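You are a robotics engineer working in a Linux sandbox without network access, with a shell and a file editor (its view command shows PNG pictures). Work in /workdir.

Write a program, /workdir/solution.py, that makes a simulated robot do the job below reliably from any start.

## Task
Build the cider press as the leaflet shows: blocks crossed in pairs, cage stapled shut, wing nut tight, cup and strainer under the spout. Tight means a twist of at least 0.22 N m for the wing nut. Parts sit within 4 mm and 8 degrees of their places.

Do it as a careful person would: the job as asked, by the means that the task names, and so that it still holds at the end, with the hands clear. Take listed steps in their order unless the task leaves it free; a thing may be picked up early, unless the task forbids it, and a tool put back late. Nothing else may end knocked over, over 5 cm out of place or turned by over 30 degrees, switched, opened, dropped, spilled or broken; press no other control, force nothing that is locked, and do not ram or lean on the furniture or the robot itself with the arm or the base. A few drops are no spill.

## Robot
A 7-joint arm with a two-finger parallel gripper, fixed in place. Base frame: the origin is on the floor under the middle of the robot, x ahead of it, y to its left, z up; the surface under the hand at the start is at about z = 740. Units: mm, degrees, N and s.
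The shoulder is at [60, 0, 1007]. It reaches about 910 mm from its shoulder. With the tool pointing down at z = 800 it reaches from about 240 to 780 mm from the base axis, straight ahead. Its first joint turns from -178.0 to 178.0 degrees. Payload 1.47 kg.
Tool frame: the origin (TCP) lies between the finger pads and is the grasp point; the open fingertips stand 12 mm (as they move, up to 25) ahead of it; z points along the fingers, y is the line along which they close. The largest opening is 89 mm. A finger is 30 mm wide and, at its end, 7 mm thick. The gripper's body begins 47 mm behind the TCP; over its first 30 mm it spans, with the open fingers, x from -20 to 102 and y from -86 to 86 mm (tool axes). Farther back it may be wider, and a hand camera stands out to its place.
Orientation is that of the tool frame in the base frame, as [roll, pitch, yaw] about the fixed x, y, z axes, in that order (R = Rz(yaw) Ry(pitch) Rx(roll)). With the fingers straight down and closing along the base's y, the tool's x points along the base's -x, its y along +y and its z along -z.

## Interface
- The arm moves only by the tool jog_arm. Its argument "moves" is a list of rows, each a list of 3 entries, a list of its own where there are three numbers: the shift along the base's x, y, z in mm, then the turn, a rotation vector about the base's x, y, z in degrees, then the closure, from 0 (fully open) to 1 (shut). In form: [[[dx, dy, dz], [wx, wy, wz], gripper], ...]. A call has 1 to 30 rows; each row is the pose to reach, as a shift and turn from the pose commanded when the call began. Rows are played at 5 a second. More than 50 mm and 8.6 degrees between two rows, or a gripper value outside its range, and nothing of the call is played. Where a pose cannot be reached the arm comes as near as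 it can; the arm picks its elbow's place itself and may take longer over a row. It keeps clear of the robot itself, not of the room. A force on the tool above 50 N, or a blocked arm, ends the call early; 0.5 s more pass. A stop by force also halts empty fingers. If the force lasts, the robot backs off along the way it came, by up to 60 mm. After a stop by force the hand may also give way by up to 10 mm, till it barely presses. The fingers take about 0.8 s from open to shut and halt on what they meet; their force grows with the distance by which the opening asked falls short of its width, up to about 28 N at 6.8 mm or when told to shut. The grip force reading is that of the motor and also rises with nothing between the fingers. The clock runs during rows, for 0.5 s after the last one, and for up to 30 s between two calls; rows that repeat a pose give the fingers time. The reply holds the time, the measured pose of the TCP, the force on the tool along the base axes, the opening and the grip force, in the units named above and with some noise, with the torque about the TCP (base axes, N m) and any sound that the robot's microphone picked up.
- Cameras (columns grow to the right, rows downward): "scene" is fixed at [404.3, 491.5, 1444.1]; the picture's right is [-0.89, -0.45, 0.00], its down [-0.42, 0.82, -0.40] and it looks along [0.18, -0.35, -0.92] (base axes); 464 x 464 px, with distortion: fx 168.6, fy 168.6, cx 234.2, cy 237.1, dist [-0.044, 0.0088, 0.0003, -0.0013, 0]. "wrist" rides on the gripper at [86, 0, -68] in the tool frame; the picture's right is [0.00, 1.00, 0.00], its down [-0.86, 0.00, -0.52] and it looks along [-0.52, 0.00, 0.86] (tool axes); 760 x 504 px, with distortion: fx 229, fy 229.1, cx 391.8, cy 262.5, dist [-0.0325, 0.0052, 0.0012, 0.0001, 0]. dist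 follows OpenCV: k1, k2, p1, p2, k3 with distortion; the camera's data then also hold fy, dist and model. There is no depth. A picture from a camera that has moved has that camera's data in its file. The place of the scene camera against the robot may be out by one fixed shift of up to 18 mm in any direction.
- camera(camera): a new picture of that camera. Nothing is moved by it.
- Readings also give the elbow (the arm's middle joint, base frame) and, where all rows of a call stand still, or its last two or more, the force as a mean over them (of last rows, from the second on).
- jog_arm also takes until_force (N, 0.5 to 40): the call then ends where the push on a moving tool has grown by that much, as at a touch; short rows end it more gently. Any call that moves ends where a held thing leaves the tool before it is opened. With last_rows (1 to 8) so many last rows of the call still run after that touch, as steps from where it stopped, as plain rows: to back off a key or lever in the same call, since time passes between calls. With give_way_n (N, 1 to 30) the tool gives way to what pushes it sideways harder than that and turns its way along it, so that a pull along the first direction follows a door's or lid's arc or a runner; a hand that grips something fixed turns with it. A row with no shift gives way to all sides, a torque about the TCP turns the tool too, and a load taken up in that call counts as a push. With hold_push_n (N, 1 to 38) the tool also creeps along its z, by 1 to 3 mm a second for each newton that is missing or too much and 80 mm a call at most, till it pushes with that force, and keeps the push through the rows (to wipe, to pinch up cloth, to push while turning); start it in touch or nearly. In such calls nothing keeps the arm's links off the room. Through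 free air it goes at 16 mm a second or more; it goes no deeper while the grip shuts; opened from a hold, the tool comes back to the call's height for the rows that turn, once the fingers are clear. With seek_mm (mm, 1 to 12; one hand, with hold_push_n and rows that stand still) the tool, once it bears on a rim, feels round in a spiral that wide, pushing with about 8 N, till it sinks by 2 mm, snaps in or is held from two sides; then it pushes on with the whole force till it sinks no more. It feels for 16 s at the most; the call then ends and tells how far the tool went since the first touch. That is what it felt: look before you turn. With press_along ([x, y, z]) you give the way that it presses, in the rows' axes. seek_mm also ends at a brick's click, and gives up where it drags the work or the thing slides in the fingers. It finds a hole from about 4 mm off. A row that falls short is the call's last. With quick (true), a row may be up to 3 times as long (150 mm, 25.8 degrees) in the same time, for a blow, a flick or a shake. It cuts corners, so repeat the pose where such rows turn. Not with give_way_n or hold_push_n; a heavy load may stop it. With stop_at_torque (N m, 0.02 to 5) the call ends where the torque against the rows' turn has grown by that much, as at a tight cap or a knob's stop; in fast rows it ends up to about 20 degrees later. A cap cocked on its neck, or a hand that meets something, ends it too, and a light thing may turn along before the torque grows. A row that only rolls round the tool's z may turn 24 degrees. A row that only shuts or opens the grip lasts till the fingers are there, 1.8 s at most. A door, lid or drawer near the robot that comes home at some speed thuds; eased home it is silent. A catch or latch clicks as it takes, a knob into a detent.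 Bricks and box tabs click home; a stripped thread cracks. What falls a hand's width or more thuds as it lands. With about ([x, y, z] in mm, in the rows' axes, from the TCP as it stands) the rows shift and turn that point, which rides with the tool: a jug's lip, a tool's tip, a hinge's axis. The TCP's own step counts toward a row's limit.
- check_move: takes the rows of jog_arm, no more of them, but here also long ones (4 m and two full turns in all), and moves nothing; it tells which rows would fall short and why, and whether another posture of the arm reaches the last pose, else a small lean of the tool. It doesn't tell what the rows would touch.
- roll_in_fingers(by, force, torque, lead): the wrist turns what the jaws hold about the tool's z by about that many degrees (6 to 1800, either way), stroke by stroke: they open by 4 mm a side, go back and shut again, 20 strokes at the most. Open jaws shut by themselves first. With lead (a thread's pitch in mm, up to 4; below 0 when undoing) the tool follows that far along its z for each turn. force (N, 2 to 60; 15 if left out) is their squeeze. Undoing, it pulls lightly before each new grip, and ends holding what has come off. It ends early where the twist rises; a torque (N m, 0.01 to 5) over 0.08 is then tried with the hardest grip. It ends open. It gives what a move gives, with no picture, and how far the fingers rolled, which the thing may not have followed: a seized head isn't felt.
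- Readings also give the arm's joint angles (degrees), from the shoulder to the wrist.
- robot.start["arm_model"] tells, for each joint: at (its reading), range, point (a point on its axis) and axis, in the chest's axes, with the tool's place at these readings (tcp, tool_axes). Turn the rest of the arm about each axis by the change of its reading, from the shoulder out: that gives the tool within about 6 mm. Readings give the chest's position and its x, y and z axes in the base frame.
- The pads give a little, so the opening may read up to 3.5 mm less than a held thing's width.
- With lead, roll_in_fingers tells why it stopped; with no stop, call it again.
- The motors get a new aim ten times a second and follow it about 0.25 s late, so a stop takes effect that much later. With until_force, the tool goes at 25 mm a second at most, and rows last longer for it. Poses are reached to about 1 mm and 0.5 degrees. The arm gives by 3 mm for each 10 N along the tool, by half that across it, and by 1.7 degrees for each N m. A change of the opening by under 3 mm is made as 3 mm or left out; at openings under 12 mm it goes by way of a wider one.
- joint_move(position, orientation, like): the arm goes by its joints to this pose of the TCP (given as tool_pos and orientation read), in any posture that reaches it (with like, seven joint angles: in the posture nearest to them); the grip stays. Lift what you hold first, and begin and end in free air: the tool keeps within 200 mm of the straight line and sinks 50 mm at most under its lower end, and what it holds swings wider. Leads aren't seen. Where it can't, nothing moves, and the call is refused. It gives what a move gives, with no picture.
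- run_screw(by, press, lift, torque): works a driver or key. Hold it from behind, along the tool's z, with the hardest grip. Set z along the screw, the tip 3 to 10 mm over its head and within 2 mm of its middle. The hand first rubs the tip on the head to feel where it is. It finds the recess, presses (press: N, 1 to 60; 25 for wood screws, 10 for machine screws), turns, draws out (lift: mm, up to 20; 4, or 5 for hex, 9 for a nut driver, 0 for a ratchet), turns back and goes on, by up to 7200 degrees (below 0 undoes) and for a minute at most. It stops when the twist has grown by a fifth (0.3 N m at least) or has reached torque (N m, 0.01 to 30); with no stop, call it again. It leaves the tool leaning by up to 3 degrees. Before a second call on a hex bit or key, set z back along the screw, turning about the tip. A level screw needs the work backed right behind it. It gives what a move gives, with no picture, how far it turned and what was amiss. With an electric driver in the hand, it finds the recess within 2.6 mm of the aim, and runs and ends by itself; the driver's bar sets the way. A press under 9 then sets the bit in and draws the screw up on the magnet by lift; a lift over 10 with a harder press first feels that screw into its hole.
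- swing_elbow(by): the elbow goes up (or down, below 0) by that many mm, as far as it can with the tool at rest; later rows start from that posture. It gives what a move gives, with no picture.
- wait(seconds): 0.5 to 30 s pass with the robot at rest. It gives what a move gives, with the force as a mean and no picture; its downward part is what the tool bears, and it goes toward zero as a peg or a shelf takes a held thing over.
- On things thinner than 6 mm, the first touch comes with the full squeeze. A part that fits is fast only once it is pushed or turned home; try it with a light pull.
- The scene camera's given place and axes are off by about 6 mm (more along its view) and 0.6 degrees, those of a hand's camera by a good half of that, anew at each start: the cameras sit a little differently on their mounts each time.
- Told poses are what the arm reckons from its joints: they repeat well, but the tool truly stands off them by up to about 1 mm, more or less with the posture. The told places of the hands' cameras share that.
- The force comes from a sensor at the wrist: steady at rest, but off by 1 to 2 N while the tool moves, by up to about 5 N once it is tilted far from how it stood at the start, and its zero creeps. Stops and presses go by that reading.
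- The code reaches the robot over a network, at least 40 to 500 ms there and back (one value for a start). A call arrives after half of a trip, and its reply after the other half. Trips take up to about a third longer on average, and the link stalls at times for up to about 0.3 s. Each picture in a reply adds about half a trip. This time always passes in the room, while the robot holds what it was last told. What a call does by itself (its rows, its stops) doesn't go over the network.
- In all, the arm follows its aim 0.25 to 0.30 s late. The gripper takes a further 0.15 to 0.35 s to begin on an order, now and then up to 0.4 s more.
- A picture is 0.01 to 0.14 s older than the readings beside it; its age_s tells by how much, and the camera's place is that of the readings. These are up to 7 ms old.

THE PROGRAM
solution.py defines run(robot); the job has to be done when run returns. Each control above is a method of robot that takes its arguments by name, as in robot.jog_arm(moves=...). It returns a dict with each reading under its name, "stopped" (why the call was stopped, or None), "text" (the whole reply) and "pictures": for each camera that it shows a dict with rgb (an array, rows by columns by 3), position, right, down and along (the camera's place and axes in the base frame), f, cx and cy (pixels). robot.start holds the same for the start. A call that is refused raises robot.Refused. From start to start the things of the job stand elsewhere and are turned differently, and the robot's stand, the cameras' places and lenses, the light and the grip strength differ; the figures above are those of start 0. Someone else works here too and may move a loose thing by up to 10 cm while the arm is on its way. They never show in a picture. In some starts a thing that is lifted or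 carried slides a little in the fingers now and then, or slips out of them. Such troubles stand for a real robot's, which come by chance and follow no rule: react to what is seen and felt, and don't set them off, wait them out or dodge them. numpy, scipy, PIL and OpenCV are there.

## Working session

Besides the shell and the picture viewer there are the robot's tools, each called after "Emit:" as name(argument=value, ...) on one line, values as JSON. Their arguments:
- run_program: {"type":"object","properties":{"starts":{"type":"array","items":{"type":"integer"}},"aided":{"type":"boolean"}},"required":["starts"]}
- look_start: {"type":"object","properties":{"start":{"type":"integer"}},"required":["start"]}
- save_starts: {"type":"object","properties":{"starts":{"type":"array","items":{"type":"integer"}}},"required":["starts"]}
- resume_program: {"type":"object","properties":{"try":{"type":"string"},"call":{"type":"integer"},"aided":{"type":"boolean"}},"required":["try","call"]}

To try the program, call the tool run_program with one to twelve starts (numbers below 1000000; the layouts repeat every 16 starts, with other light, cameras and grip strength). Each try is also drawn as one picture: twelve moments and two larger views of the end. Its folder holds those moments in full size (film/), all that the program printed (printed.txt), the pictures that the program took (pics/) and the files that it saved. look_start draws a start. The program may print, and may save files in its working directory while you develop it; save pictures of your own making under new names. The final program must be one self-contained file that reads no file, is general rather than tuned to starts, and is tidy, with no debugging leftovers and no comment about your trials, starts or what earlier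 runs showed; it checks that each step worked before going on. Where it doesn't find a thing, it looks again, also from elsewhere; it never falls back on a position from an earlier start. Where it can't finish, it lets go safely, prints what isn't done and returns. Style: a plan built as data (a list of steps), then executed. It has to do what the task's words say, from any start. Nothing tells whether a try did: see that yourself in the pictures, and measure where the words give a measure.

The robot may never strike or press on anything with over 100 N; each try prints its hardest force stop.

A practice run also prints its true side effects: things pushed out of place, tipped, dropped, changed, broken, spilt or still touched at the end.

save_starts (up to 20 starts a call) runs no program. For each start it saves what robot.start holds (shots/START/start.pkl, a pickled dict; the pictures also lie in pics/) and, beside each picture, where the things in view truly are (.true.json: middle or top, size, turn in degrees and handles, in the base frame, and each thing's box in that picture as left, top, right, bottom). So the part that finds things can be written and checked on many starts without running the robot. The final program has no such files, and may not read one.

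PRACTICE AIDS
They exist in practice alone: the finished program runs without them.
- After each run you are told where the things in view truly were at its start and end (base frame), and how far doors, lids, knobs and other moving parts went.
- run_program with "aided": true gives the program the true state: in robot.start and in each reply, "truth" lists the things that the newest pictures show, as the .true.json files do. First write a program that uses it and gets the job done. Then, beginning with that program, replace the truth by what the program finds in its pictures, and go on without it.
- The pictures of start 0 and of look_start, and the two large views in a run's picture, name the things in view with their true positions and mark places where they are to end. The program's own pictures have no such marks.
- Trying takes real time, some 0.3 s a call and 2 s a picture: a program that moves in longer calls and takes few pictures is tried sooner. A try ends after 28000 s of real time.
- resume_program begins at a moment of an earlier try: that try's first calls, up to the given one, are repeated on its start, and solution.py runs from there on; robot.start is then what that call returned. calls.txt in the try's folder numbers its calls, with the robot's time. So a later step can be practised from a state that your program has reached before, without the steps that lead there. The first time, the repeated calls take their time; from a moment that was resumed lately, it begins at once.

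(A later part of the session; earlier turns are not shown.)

Emit:
run_program(starts=[0,1,2,3,4,5,7,9,10,12,13,14])

```text
start 0: the program ran to its end; ended at 35 s after 24 calls; force stops 0; side effects: none; picture: runs/008_start0/film.png
truly, at the start (base frame, mm): drain disc middle [372.0, 309.0, 752.0], turned -131.0 degrees; half-moon board middle [335.0, 476.0, 753.0], turned -71.0 degrees; half-moon board middle [620.0, 414.0, 753.0], turned -69.0 degrees; press block middle [312.0, 597.0, 750.0], turned -106.0 degrees; press block middle [610.0, 553.0, 750.0], turned 90.0 degrees; press block middle [532.0, 255.0, 750.0], turned 117.0 degrees; press block middle [480.0, 608.0, 750.0], turned -95.0 degrees; press block middle [556.0, 605.0, 750.0], turned -100.0 degrees; press block middle [421.0, 597.0, 750.0], turned -108.0 degrees; cage half middle [671.0, 176.0, 787.0], turned -32.0 degrees; cage half middle [502.0, -143.0, 787.0], turned -77.0 degrees; cage staple middle [622.0, 20.0, 746.0], turned -90.0 degrees; cage staple middle [422.0, -407.0, 746.0], turned 127.0 degrees; red pressure plate middle [371.0, -278.0, 749.0], turned 67.0 degrees; thrust washer middle [304.0, -382.0, 750.0], turned -106.0 degrees; juice cup middle [342.0, -155.0, 767.0], turned -73.0 degrees
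truly, at the end (base frame, mm): drain disc middle [372.0, 309.0, 752.0], turned -131.0 degrees; half-moon board middle [335.0, 476.0, 753.0], turned -71.0 degrees; half-moon board middle [620.0, 414.0, 753.0], turned -69.0 degrees; press block middle [312.0, 597.0, 750.0], turned -106.0 degrees; press block middle [610.0, 553.0, 750.0], turned 90.0 degrees; press block middle [532.0, 255.0, 750.0], turned 117.0 degrees; press block middle [480.0, 608.0, 750.0], turned -95.0 degrees; press block middle [556.0, 605.0, 750.0], turned -100.0 degrees; press block middle [421.0, 597.0, 750.0], turned -108.0 degrees; cage half middle [671.0, 176.0, 787.0], turned -32.0 degrees; cage half middle [502.0, -143.0, 787.0], turned -77.0 degrees; cage staple middle [622.0, 20.0, 746.0], turned -90.0 degrees; cage staple middle [422.0, -407.0, 746.0], turned 127.0 degrees; red pressure plate middle [371.0, -278.0, 749.0], turned 67.0 degrees; thrust washer middle [304.0, -382.0, 750.0], turned -106.0 degrees; juice cup middle [342.0, -155.0, 767.0], turned -73.0 degrees

start 1: the program ran to its end; ended at 38 s after 24 calls; force stops 0; side effects: none; picture: runs/008_start1/film.png
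truly, at the start (base frame, mm): drain disc middle [272.0, 129.0, 752.0], turned -13.0 degrees; half-moon board middle [279.0, 286.0, 753.0], turned -88.0 degrees; half-moon board middle [463.0, 490.0, 753.0], turned 130.0 degrees; press block middle [482.0, 367.0, 750.0], turned -26.0 degrees; press block middle [295.0, 508.0, 750.0], turned -2.0 degrees; press block middle [276.0, 412.0, 750.0], turned -179.0 degrees; press block middle [519.0, 147.0, 750.0], turned -18.0 degrees; press block middle [706.0, 310.0, 750.0], turned -3.0 degrees; press block middle [707.0, 161.0, 750.0], turned -166.0 degrees; cage half middle [583.0, -61.0, 787.0], turned 7.0 degrees; cage half middle [343.0, -310.0, 787.0], turned 81.0 degrees; cage staple middle [397.0, -522.0, 746.0], turned -135.0 degrees; cage staple middle [565.0, -389.0, 746.0], turned 120.0 degrees; red pressure plate middle [527.0, -581.0, 749.0], turned 40.0 degrees; thrust washer middle [297.0, -582.0, 750.0], turned -121.0 degrees; juice cup middle [255.0, -135.0, 767.0], turned 142.0 degrees
truly, at the end (base frame, mm): drain disc middle [272.0, 129.0, 752.0], turned -13.0 degrees; half-moon board middle [279.0, 286.0, 753.0], turned -88.0 degrees; half-moon board middle [463.0, 490.0, 753.0], turned 130.0 degrees; press block middle [482.0, 367.0, 750.0], turned -26.0 degrees; press block middle [295.0, 508.0, 750.0], turned -2.0 degrees; press block middle [276.0, 412.0, 750.0], turned -179.0 degrees; press block middle [519.0, 147.0, 750.0], turned -18.0 degrees; press block middle [706.0, 310.0, 750.0], turned -3.0 degrees; press block middle [707.0, 161.0, 750.0], turned -166.0 degrees; cage half middle [583.0, -61.0, 787.0], turned 7.0 degrees; cage half middle [343.0, -310.0, 787.0], turned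 81.0 degrees; cage staple middle [397.0, -522.0, 746.0], turned -135.0 degrees; cage staple middle [565.0, -389.0, 746.0], turned 120.0 degrees; red pressure plate middle [527.0, -581.0, 749.0], turned 40.0 degrees; thrust washer middle [297.0, -582.0, 750.0], turned -121.0 degrees; juice cup middle [255.0, -135.0, 767.0], turned 142.0 degrees

start 2: the program ran to its end; ended at 36 s after 24 calls; force stops 0; side effects: none; picture: runs/008_start2/film.png
truly, at the start (base frame, mm): drain disc middle [299.0, 283.0, 752.0], turned -154.0 degrees; half-moon board middle [494.0, 277.0, 753.0], turned 46.0 degrees; half-moon board middle [674.0, 545.0, 753.0], turned -151.0 degrees; press block middle [341.0, 470.0, 750.0], turned -89.0 degrees; press block middle [285.0, 547.0, 750.0], turned 83.0 degrees; press block middle [469.0, 466.0, 750.0], turned 153.0 degrees; press block middle [373.0, 656.0, 750.0], turned 32.0 degrees; press block middle [479.0, 567.0, 750.0], turned 4.0 degrees; press block middle [633.0, 378.0, 750.0], turned -175.0 degrees; cage half middle [683.0, 264.0, 787.0], turned 76.0 degrees; cage half middle [528.0, -160.0, 787.0], turned 109.0 degrees; cage staple middle [650.0, 35.0, 746.0], turned 141.0 degrees; cage staple middle [471.0, -403.0, 746.0], turned -178.0 degrees; red pressure plate middle [359.0, -312.0, 749.0], turned -178.0 degrees; thrust washer middle [389.0, -448.0, 750.0], turned -68.0 degrees; juice cup middle [319.0, 41.0, 767.0], turned 15.0 degrees
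truly, at the end (base frame, mm): drain disc middle [299.0, 283.0, 752.0], turned -154.0 degrees; half-moon board middle [494.0, 277.0, 753.0], turned 46.0 degrees; half-moon board middle [674.0, 545.0, 753.0], turned -151.0 degrees; press block middle [341.0, 470.0, 750.0], turned -89.0 degrees; press block middle [285.0, 547.0, 750.0], turned 83.0 degrees; press block middle [469.0, 466.0, 750.0], turned 153.0 degrees; press block middle [373.0, 656.0, 750.0], turned 32.0 degrees; press block middle [479.0, 567.0, 750.0], turned 4.0 degrees; press block middle [633.0, 378.0, 750.0], turned -175.0 degrees; cage half middle [683.0, 264.0, 787.0], turned 76.0 degrees; cage half middle [528.0, -160.0, 787.0], turned 109.0 degrees; cage staple middle [650.0, 35.0, 746.0], turned 141.0 degrees; cage staple middle [471.0, -403.0, 746.0], turned -178.0 degrees; red pressure plate middle [359.0, -312.0, 749.0], turned -178.0 degrees; thrust washer middle [389.0, -448.0, 750.0], turned -68.0 degrees; juice cup middle [319.0, 41.0, 767.0], turned 15.0 degrees

start 3: the program ran to its end; ended at 34 s after 24 calls; force stops 0; side effects: none; picture: runs/008_start3/film.png
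truly, at the start (base frame, mm): drain disc middle [293.0, 224.0, 752.0], turned 19.0 degrees; half-moon board middle [283.0, 392.0, 753.0], turned -94.0 degrees; half-moon board middle [471.0, 368.0, 753.0], turned 130.0 degrees; press block middle [247.0, 520.0, 750.0], turned -108.0 degrees; press block middle [303.0, 613.0, 750.0], turned -89.0 degrees; press block middle [345.0, 498.0, 750.0], turned -37.0 degrees; press block middle [591.0, 557.0, 750.0], turned 32.0 degrees; press block middle [503.0, 560.0, 750.0], turned -85.0 degrees; press block middle [687.0, 392.0, 750.0], turned 100.0 degrees; cage half middle [662.0, 184.0, 787.0], turned -25.0 degrees; cage half middle [494.0, -190.0, 787.0], turned -69.0 degrees; cage staple middle [238.0, -500.0, 746.0], turned 26.0 degrees; cage staple middle [421.0, -491.0, 746.0], turned 108.0 degrees; red pressure plate middle [402.0, -354.0, 749.0], turned 103.0 degrees; thrust washer middle [242.0, -435.0, 750.0], turned -119.0 degrees; juice cup middle [309.0, -224.0, 767.0], turned -138.0 degrees
truly, at the end (base frame, mm): drain disc middle [293.0, 224.0, 752.0], turned 19.0 degrees; half-moon board middle [283.0, 392.0, 753.0], turned -94.0 degrees; half-moon board middle [471.0, 368.0, 753.0], turned 130.0 degrees; press block middle [247.0, 520.0, 750.0], turned -108.0 degrees; press block middle [303.0, 613.0, 750.0], turned -89.0 degrees; press block middle [345.0, 498.0, 750.0], turned -37.0 degrees; press block middle [591.0, 557.0, 750.0], turned 32.0 degrees; press block middle [503.0, 560.0, 750.0], turned -85.0 degrees; press block middle [687.0, 392.0, 750.0], turned 100.0 degrees; cage half middle [662.0, 184.0, 787.0], turned -25.0 degrees; cage half middle [494.0, -190.0, 787.0], turned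 -69.0 degrees; cage staple middle [238.0, -500.0, 746.0], turned 26.0 degrees; cage staple middle [421.0, -491.0, 746.0], turned 108.0 degrees; red pressure plate middle [402.0, -354.0, 749.0], turned 103.0 degrees; thrust washer middle [242.0, -435.0, 750.0], turned -119.0 degrees; juice cup middle [309.0, -224.0, 767.0], turned -138.0 degrees

start 4: the program ran to its end; ended at 37 s after 24 calls; force stops 0; side effects: none; picture: runs/008_start4/film.png
truly, at the start (base frame, mm): drain disc middle [323.0, 186.0, 752.0], turned -85.0 degrees; half-moon board middle [590.0, 499.0, 753.0], turned -72.0 degrees; half-moon board middle [478.0, 298.0, 753.0], turned -144.0 degrees; press block middle [339.0, 363.0, 750.0], turned -97.0 degrees; press block middle [291.0, 490.0, 750.0], turned -108.0 degrees; press block middle [374.0, 541.0, 750.0], turned -82.0 degrees; press block middle [424.0, 495.0, 750.0], turned -95.0 degrees; press block middle [658.0, 286.0, 750.0], turned -12.0 degrees; press block middle [805.0, 285.0, 750.0], turned 146.0 degrees; cage half middle [699.0, 32.0, 787.0], turned 87.0 degrees; cage half middle [594.0, -187.0, 787.0], turned -43.0 degrees; cage staple middle [470.0, -408.0, 746.0], turned -73.0 degrees; cage staple middle [479.0, -336.0, 746.0], turned 99.0 degrees; red pressure plate middle [291.0, -366.0, 749.0], turned 38.0 degrees; thrust washer middle [394.0, -364.0, 750.0], turned -100.0 degrees; juice cup middle [406.0, -219.0, 768.0], turned 83.0 degrees
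truly, at the end (base frame, mm): drain disc middle [323.0, 186.0, 752.0], turned -85.0 degrees; half-moon board middle [590.0, 499.0, 753.0], turned -72.0 degrees; half-moon board middle [478.0, 298.0, 753.0], turned -144.0 degrees; press block middle [339.0, 363.0, 750.0], turned -97.0 degrees; press block middle [291.0, 490.0, 750.0], turned -108.0 degrees; press block middle [374.0, 541.0, 750.0], turned -82.0 degrees; press block middle [424.0, 495.0, 750.0], turned -95.0 degrees; press block middle [658.0, 286.0, 750.0], turned -12.0 degrees; press block middle [805.0, 285.0, 750.0], turned 146.0 degrees; cage half middle [699.0, 32.0, 787.0], turned 87.0 degrees; cage half middle [594.0, -187.0, 787.0], turned -43.0 degrees; cage staple middle [470.0, -408.0, 746.0], turned -73.0 degrees; cage staple middle [479.0, -336.0, 746.0], turned 99.0 degrees; red pressure plate middle [291.0, -366.0, 749.0], turned 38.0 degrees; thrust washer middle [394.0, -364.0, 750.0], turned -100.0 degrees; juice cup middle [406.0, -219.0, 768.0], turned 83.0 degrees

start 5: the program ran to its end; ended at 34 s after 24 calls; force stops 0; side effects: none; picture: runs/008_start5/film.png
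truly, at the start (base frame, mm): drain disc middle [331.0, 29.0, 752.0], turned -87.0 degrees; half-moon board middle [347.0, 158.0, 753.0], turned -86.0 degrees; half-moon board middle [547.0, 174.0, 753.0], turned -90.0 degrees; press block middle [320.0, 281.0, 750.0], turned -141.0 degrees; press block middle [370.0, 372.0, 750.0], turned 13.0 degrees; press block middle [536.0, 95.0, 750.0], turned 172.0 degrees; press block middle [789.0, 85.0, 750.0], turned 28.0 degrees; press block middle [516.0, 274.0, 750.0], turned -73.0 degrees; press block middle [660.0, 368.0, 750.0], turned 107.0 degrees; cage half middle [661.0, -63.0, 787.0], turned 101.0 degrees; cage half middle [610.0, -253.0, 787.0], turned 155.0 degrees; cage staple middle [327.0, -443.0, 746.0], turned -2.0 degrees; cage staple middle [491.0, -663.0, 746.0], turned -25.0 degrees; red pressure plate middle [345.0, -540.0, 749.0], turned -115.0 degrees; thrust washer middle [455.0, -581.0, 750.0], turned -105.0 degrees; juice cup middle [518.0, -488.0, 767.0], turned -81.0 degrees
truly, at the end (base frame, mm): drain disc middle [331.0, 29.0, 752.0], turned -87.0 degrees; half-moon board middle [347.0, 158.0, 753.0], turned -86.0 degrees; half-moon board middle [547.0, 174.0, 753.0], turned -90.0 degrees; press block middle [320.0, 281.0, 750.0], turned -141.0 degrees; press block middle [370.0, 372.0, 750.0], turned 13.0 degrees; press block middle [536.0, 95.0, 750.0], turned 172.0 degrees; press block middle [789.0, 85.0, 750.0], turned 28.0 degrees; press block middle [516.0, 274.0, 750.0], turned -73.0 degrees; press block middle [660.0, 368.0, 750.0], turned 107.0 degrees; cage half middle [661.0, -63.0, 787.0], turned 101.0 degrees; cage half middle [610.0, -253.0, 787.0], turned 155.0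 degrees; cage staple middle [327.0, -443.0, 746.0], turned -2.0 degrees; cage staple middle [491.0, -663.0, 746.0], turned -25.0 degrees; red pressure plate middle [345.0, -540.0, 749.0], turned -115.0 degrees; thrust washer middle [455.0, -581.0, 750.0], turned -105.0 degrees; juice cup middle [518.0, -488.0, 767.0], turned -81.0 degrees

start 7: the program ran to its end; ended at 39 s after 24 calls; force stops 0; side effects: none; picture: runs/008_start7/film.png
truly, at the start (base frame, mm): drain disc middle [266.0, 214.0, 752.0], turned 120.0 degrees; half-moon board middle [312.0, 388.0, 753.0], turned -74.0 degrees; half-moon board middle [730.0, 509.0, 753.0], turned 49.0 degrees; press block middle [462.0, 346.0, 750.0], turned -11.0 degrees; press block middle [223.0, 504.0, 750.0], turned -90.0 degrees; press block middle [441.0, 209.0, 750.0], turned -3.0 degrees; press block middle [301.0, 607.0, 750.0], turned -78.0 degrees; press block middle [578.0, 580.0, 750.0], turned -121.0 degrees; press block middle [702.0, 270.0, 750.0], turned 133.0 degrees; cage half middle [629.0, 83.0, 787.0], turned -10.0 degrees; cage half middle [455.0, -199.0, 787.0], turned 82.0 degrees; cage staple middle [382.0, -447.0, 746.0], turned -173.0 degrees; cage staple middle [552.0, -103.0, 746.0], turned 143.0 degrees; red pressure plate middle [412.0, -317.0, 749.0], turned -81.0 degrees; thrust washer middle [228.0, -466.0, 750.0], turned -81.0 degrees; juice cup middle [263.0, -43.0, 767.0], turned 77.0 degrees
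truly, at the end (base frame, mm): drain disc middle [266.0, 214.0, 752.0], turned 120.0 degrees; half-moon board middle [312.0, 388.0, 753.0], turned -74.0 degrees; half-moon board middle [730.0, 509.0, 753.0], turned 49.0 degrees; press block middle [462.0, 346.0, 750.0], turned -11.0 degrees; press block middle [223.0, 504.0, 750.0], turned -90.0 degrees; press block middle [441.0, 209.0, 750.0], turned -3.0 degrees; press block middle [301.0, 607.0, 750.0], turned -78.0 degrees; press block middle [578.0, 580.0, 750.0], turned -121.0 degrees; press block middle [702.0, 270.0, 750.0], turned 133.0 degrees; cage half middle [629.0, 83.0, 787.0], turned -10.0 degrees; cage half middle [455.0, -199.0, 787.0], turned 82.0 degrees; cage staple middle [382.0, -447.0, 746.0], turned -173.0 degrees; cage staple middle [552.0, -103.0, 746.0], turned 143.0 degrees; red pressure plate middle [412.0, -317.0, 749.0], turned -81.0 degrees; thrust washer middle [228.0, -466.0, 750.0], turned -81.0 degrees; juice cup middle [263.0, -43.0, 767.0], turned 77.0 degrees

start 9: the program ran to its end; ended at 33 s after 24 calls; force stops 0; side effects: none; picture: runs/008_start9/film.png
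truly, at the start (base frame, mm): drain disc middle [353.0, 153.0, 752.0], turned 94.0 degrees; half-moon board middle [373.0, 320.0, 753.0], turned -178.0 degrees; half-moon board middle [646.0, 386.0, 753.0], turned -84.0 degrees; press block middle [478.0, 308.0, 750.0], turned 133.0 degrees; press block middle [455.0, 433.0, 750.0], turned -104.0 degrees; press block middle [730.0, 512.0, 750.0], turned 163.0 degrees; press block middle [303.0, 382.0, 750.0], turned -96.0 degrees; press block middle [469.0, 563.0, 750.0], turned 87.0 degrees; press block middle [520.0, 172.0, 750.0], turned -167.0 degrees; cage half middle [755.0, 32.0, 787.0], turned -167.0 degrees; cage half middle [593.0, -298.0, 787.0], turned -90.0 degrees; cage staple middle [375.0, -433.0, 746.0], turned 58.0 degrees; cage staple middle [434.0, -293.0, 746.0], turned 77.0 degrees; red pressure plate middle [660.0, -526.0, 749.0], turned 83.0 degrees; thrust washer middle [490.0, -399.0, 750.0], turned -122.0 degrees; juice cup middle [663.0, -187.0, 767.0], turned -10.0 degrees
truly, at the end (base frame, mm): drain disc middle [353.0, 153.0, 752.0], turned 94.0 degrees; half-moon board middle [373.0, 320.0, 753.0], turned -178.0 degrees; half-moon board middle [646.0, 386.0, 753.0], turned -84.0 degrees; press block middle [478.0, 308.0, 750.0], turned 133.0 degrees; press block middle [455.0, 433.0, 750.0], turned -104.0 degrees; press block middle [730.0, 512.0, 750.0], turned 163.0 degrees; press block middle [303.0, 382.0, 750.0], turned -96.0 degrees; press block middle [469.0, 563.0, 750.0], turned 87.0 degrees; press block middle [520.0, 172.0, 750.0], turned -167.0 degrees; cage half middle [755.0, 32.0, 787.0], turned -167.0 degrees; cage half middle [593.0, -298.0, 787.0], turned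 -90.0 degrees; cage staple middle [375.0, -433.0, 746.0], turned 58.0 degrees; cage staple middle [434.0, -293.0, 746.0], turned 77.0 degrees; red pressure plate middle [660.0, -526.0, 749.0], turned 83.0 degrees; thrust washer middle [490.0, -399.0, 750.0], turned -122.0 degrees; juice cup middle [663.0, -187.0, 767.0], turned -10.0 degrees

start 10: the program ran to its end; ended at 37 s after 24 calls; force stops 0; side effects: none; picture: runs/008_start10/film.png
truly, at the start (base frame, mm): drain disc middle [278.0, 384.0, 752.0], turned -94.0 degrees; half-moon board middle [358.0, 519.0, 753.0], turned -93.0 degrees; half-moon board middle [520.0, 482.0, 753.0], turned 92.0 degrees; press block middle [316.0, 646.0, 750.0], turned -41.0 degrees; press block middle [217.0, 685.0, 750.0], turned -102.0 degrees; press block middle [240.0, 537.0, 750.0], turned 81.0 degrees; press block middle [406.0, 637.0, 750.0], turned 81.0 degrees; press block middle [572.0, 618.0, 750.0], turned -92.0 degrees; press block middle [660.0, 524.0, 750.0], turned 120.0 degrees; cage half middle [485.0, 326.0, 787.0], turned 76.0 degrees; cage half middle [602.0, 114.0, 787.0], turned -45.0 degrees; cage staple middle [368.0, -340.0, 746.0], turned -53.0 degrees; cage staple middle [515.0, -390.0, 746.0], turned 47.0 degrees; red pressure plate middle [320.0, -210.0, 749.0], turned 152.0 degrees; thrust washer middle [302.0, -317.0, 750.0], turned -93.0 degrees; juice cup middle [254.0, 113.0, 767.0], turned 179.0 degrees
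truly, at the end (base frame, mm): drain disc middle [278.0, 384.0, 752.0], turned -94.0 degrees; half-moon board middle [358.0, 519.0, 753.0], turned -93.0 degrees; half-moon board middle [520.0, 482.0, 753.0], turned 92.0 degrees; press block middle [316.0, 646.0, 750.0], turned -41.0 degrees; press block middle [217.0, 685.0, 750.0], turned -102.0 degrees; press block middle [240.0, 537.0, 750.0], turned 81.0 degrees; press block middle [406.0, 637.0, 750.0], turned 81.0 degrees; press block middle [572.0, 618.0, 750.0], turned -92.0 degrees; press block middle [660.0, 524.0, 750.0], turned 120.0 degrees; cage half middle [485.0, 326.0, 787.0], turned 76.0 degrees; cage half middle [602.0, 114.0, 787.0], turned -45.0 degrees; cage staple middle [368.0, -340.0, 746.0], turned -53.0 degrees; cage staple middle [515.0, -390.0, 746.0], turned 47.0 degrees; red pressure plate middle [320.0, -210.0, 749.0], turned 152.0 degrees; thrust washer middle [302.0, -317.0, 750.0], turned -93.0 degrees; juice cup middle [254.0, 113.0, 767.0], turned 179.0 degrees

start 12: the program ran to its end; ended at 30 s after 24 calls; force stops 0; side effects: none; picture: runs/008_start12/film.png
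truly, at the start (base frame, mm): drain disc middle [321.0, 447.0, 752.0], turned -47.0 degrees; half-moon board middle [183.0, 409.0, 753.0], turned 45.0 degrees; half-moon board middle [336.0, 765.0, 753.0], turned -14.0 degrees; press block middle [-3.0, 571.0, 750.0], turned 100.0 degrees; press block middle [192.0, 587.0, 750.0], turned -50.0 degrees; press block middle [259.0, 627.0, 750.0], turned -92.0 degrees; press block middle [44.0, 683.0, 750.0], turned 87.0 degrees; press block middle [507.0, 594.0, 750.0], turned -142.0 degrees; press block middle [140.0, 811.0, 750.0], turned 91.0 degrees; cage half middle [575.0, 468.0, 787.0], turned -58.0 degrees; cage half middle [654.0, 216.0, 787.0], turned -24.0 degrees; cage staple middle [700.0, -38.0, 746.0], turned -97.0 degrees; cage staple middle [640.0, 364.0, 746.0], turned -122.0 degrees; red pressure plate middle [887.0, -166.0, 749.0], turned -66.0 degrees; thrust washer middle [661.0, -141.0, 750.0], turned -48.0 degrees; juice cup middle [728.0, 95.0, 767.0], turned 119.0 degrees
truly, at the end (base frame, mm): drain disc middle [321.0, 447.0, 752.0], turned -47.0 degrees; half-moon board middle [183.0, 409.0, 753.0], turned 45.0 degrees; half-moon board middle [336.0, 765.0, 753.0], turned -14.0 degrees; press block middle [-3.0, 571.0, 750.0], turned 100.0 degrees; press block middle [192.0, 587.0, 750.0], turned -50.0 degrees; press block middle [259.0, 627.0, 750.0], turned -92.0 degrees; press block middle [44.0, 683.0, 750.0], turned 87.0 degrees; press block middle [507.0, 594.0, 750.0], turned -142.0 degrees; press block middle [140.0, 811.0, 750.0], turned 91.0 degrees; cage half middle [575.0, 468.0, 787.0], turned -58.0 degrees; cage half middle [654.0, 216.0, 787.0], turned -24.0 degrees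; cage staple middle [700.0, -38.0, 746.0], turned -97.0 degrees; cage staple middle [640.0, 364.0, 746.0], turned -122.0 degrees; red pressure plate middle [887.0, -166.0, 749.0], turned -66.0 degrees; thrust washer middle [661.0, -141.0, 750.0], turned -48.0 degrees; juice cup middle [728.0, 95.0, 767.0], turned 119.0 degrees

start 13: the program ran to its end; ended at 39 s after 24 calls; force stops 0; side effects: none; picture: runs/008_start13/film.png
truly, at the start (base frame, mm): drain disc middle [250.0, 214.0, 752.0], turned 111.0 degrees; half-moon board middle [285.0, 417.0, 753.0], turned 101.0 degrees; half-moon board middle [422.0, 254.0, 753.0], turned 147.0 degrees; press block middle [264.0, 534.0, 750.0], turned 72.0 degrees; press block middle [445.0, 383.0, 750.0], turned 24.0 degrees; press block middle [415.0, 545.0, 750.0], turned -127.0 degrees; press block middle [562.0, 369.0, 750.0], turned 43.0 degrees; press block middle [655.0, 606.0, 750.0], turned -82.0 degrees; press block middle [581.0, 622.0, 750.0], turned 124.0 degrees; cage half middle [562.0, 132.0, 787.0], turned -178.0 degrees; cage half middle [499.0, -220.0, 787.0], turned -89.0 degrees; cage staple middle [268.0, -383.0, 746.0], turned -40.0 degrees; cage staple middle [531.0, -463.0, 746.0], turned 78.0 degrees; red pressure plate middle [367.0, -388.0, 749.0], turned 79.0 degrees; thrust washer middle [254.0, -463.0, 750.0], turned -119.0 degrees; juice cup middle [320.0, -174.0, 767.0], turned 148.0 degrees
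truly, at the end (base frame, mm): drain disc middle [250.0, 214.0, 752.0], turned 111.0 degrees; half-moon board middle [285.0, 417.0, 753.0], turned 101.0 degrees; half-moon board middle [422.0, 254.0, 753.0], turned 147.0 degrees; press block middle [264.0, 534.0, 750.0], turned 72.0 degrees; press block middle [445.0, 383.0, 750.0], turned 24.0 degrees; press block middle [415.0, 545.0, 750.0], turned -127.0 degrees; press block middle [562.0, 369.0, 750.0], turned 43.0 degrees; press block middle [655.0, 606.0, 750.0], turned -82.0 degrees; press block middle [581.0, 622.0, 750.0], turned 124.0 degrees; cage half middle [562.0, 132.0, 787.0], turned -178.0 degrees; cage half middle [499.0, -220.0, 787.0], turned -89.0 degrees; cage staple middle [268.0, -383.0, 746.0], turned -40.0 degrees; cage staple middle [531.0, -463.0, 746.0], turned 78.0 degrees; red pressure plate middle [367.0, -388.0, 749.0], turned 79.0 degrees; thrust washer middle [254.0, -463.0, 750.0], turned -119.0 degrees; juice cup middle [320.0, -174.0, 767.0], turned 148.0 degrees

start 14: the program ran to its end; ended at 44 s after 24 calls; force stops 0; side effects: none; picture: runs/008_start14/film.png
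truly, at the start (base frame, mm): drain disc middle [352.0, 159.0, 752.0], turned -81.0 degrees; half-moon board middle [286.0, 303.0, 753.0], turned -83.0 degrees; half-moon board middle [568.0, 359.0, 753.0], turned 88.0 degrees; press block middle [432.0, 305.0, 750.0], turned 72.0 degrees; press block middle [352.0, 493.0, 750.0], turned 99.0 degrees; press block middle [257.0, 419.0, 750.0], turned -150.0 degrees; press block middle [433.0, 469.0, 750.0], turned 100.0 degrees; press block middle [662.0, 112.0, 750.0], turned -9.0 degrees; press block middle [723.0, 355.0, 750.0], turned -160.0 degrees; cage half middle [600.0, -78.0, 787.0], turned 23.0 degrees; cage half middle [388.0, -312.0, 787.0], turned -79.0 degrees; cage staple middle [537.0, -542.0, 746.0], turned -2.0 degrees; cage staple middle [419.0, -638.0, 746.0], turned 161.0 degrees; red pressure plate middle [398.0, -498.0, 749.0], turned 82.0 degrees; thrust washer middle [277.0, -560.0, 750.0], turned -61.0 degrees; juice cup middle [235.0, -83.0, 767.0], turned -166.0 degrees
truly, at the end (base frame, mm): drain disc middle [352.0, 159.0, 752.0], turned -81.0 degrees; half-moon board middle [286.0, 303.0, 753.0], turned -83.0 degrees; half-moon board middle [568.0, 359.0, 753.0], turned 88.0 degrees; press block middle [432.0, 305.0, 750.0], turned 72.0 degrees; press block middle [352.0, 493.0, 750.0], turned 99.0 degrees; press block middle [257.0, 419.0, 750.0], turned -150.0 degrees; press block middle [433.0, 469.0, 750.0], turned 100.0 degrees; press block middle [662.0, 112.0, 750.0], turned -9.0 degrees; press block middle [723.0, 355.0, 750.0], turned -160.0 degrees; cage half middle [600.0, -78.0, 787.0], turned 23.0 degrees; cage half middle [388.0, -312.0, 787.0], turned -79.0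 degrees; cage staple middle [537.0, -542.0, 746.0], turned -2.0 degrees; cage staple middle [419.0, -638.0, 746.0], turned 161.0 degrees; red pressure plate middle [398.0, -498.0, 749.0], turned 82.0 degrees; thrust washer middle [277.0, -560.0, 750.0], turned -61.0 degrees; juice cup middle [235.0, -83.0, 767.0], turned -166.0 degrees
```

```bash
cd /workdir && ls -la . src dev runs | head -120 && cat dev/build.sh
```

```text
.:
total 76
drwxr-xr-x 10 agent agent  4096 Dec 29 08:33 .
drwxr-xr-x 22 root  root   4096 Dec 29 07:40 ..
drwxr-xr-x  2 agent agent  4096 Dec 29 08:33 __pycache__
drwxr-xr-x  2 agent agent  4096 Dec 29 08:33 dev
drwxr-xr-x  2 agent agent  4096 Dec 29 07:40 pics
drwxr-xr-x 20 agent agent  4096 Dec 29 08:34 runs
drwxr-xr-x 18 agent agent  4096 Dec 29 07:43 shots
-rw-r--r--  1 agent agent 30606 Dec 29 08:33 solution.py
drwxr-xr-x  2 agent agent  4096 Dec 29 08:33 src
drwxr-xr-x  3 agent agent  4096 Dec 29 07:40 start0
drwxr-xr-x  2 agent agent  4096 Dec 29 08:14 view

dev:
total 64
drwxr-xr-x  2 agent agent 4096 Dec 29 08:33 .
drwxr-xr-x 10 agent agent 4096 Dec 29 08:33 ..
-rw-r--r--  1 agent agent 2996 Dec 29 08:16 ba.py
-rw-r--r--  1 agent agent 1622 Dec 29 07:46 base.py
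-rwxr-xr-x  1 agent agent  163 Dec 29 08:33 build.sh
-rw-r--r--  1 agent agent  176 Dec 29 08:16 cal0.npy
-rw-r--r--  1 agent agent 3189 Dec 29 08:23 cam.py
-rw-r--r--  1 agent agent  656 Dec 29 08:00 crop.py
-rw-r--r--  1 agent agent 4449 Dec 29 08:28 dims.py
-rw-r--r--  1 agent agent 1699 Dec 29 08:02 kin.py
-rw-r--r--  1 agent agent  688 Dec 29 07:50 leaf.py
-rw-r--r--  1 agent agent  746 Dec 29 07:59 mont.py
-rw-r--r--  1 agent agent 4960 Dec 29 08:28 pmodels.py
-rw-r--r--  1 agent agent 1091 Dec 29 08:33 x_survey.py

runs:
total 80
drwxr-xr-x 20 agent agent 4096 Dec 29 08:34 .
drwxr-xr-x 10 agent agent 4096 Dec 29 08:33 ..
drwxr-xr-x  3 agent agent 4096 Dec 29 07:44 002_start1
drwxr-xr-x  4 agent agent 4096 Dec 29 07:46 003_start0
drwxr-xr-x  4 agent agent 4096 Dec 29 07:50 004_start0
drwxr-xr-x  4 agent agent 4096 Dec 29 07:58 005_start0
drwxr-xr-x  4 agent agent 4096 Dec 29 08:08 006_start0
drwxr-xr-x  4 agent agent 4096 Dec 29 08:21 007_start0
drwxr-xr-x  4 agent agent 4096 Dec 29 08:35 008_start0
drwxr-xr-x  4 agent agent 4096 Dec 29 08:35 008_start1
drwxr-xr-x  4 agent agent 4096 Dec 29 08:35 008_start10
drwxr-xr-x  4 agent agent 4096 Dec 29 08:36 008_start12
drwxr-xr-x  4 agent agent 4096 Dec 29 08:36 008_start13
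drwxr-xr-x  4 agent agent 4096 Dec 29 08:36 008_start14
drwxr-xr-x  4 agent agent 4096 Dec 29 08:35 008_start2
drwxr-xr-x  4 agent agent 4096 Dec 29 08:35 008_start3
drwxr-xr-x  4 agent agent 4096 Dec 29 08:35 008_start4
drwxr-xr-x  4 agent agent 4096 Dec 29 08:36 008_start5
drwxr-xr-x  4 agent agent 4096 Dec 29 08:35 008_start7
drwxr-xr-x  4 agent agent 4096 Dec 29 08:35 008_start9

src:
total 44
drwxr-xr-x  2 agent agent 4096 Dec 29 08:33 .
drwxr-xr-x 10 agent agent 4096 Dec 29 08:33 ..
-rw-r--r--  1 agent agent 6245 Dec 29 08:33 10_geometry.py
-rw-r--r--  1 agent agent 2533 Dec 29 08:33 20_hand.py
-rw-r--r--  1 agent agent 6363 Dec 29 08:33 25_parts.py
-rw-r--r--  1 agent agent 6997 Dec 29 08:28 30_vision.py
-rw-r--r--  1 agent agent 7377 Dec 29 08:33 40_arm.py
#!/bin/bash
# usage: dev/build.sh [extra files appended]
cd /workdir; cat src/[0-9]*.py "$@" > solution.py; python3 -m py_compile solution.py && wc -l solution.py
```

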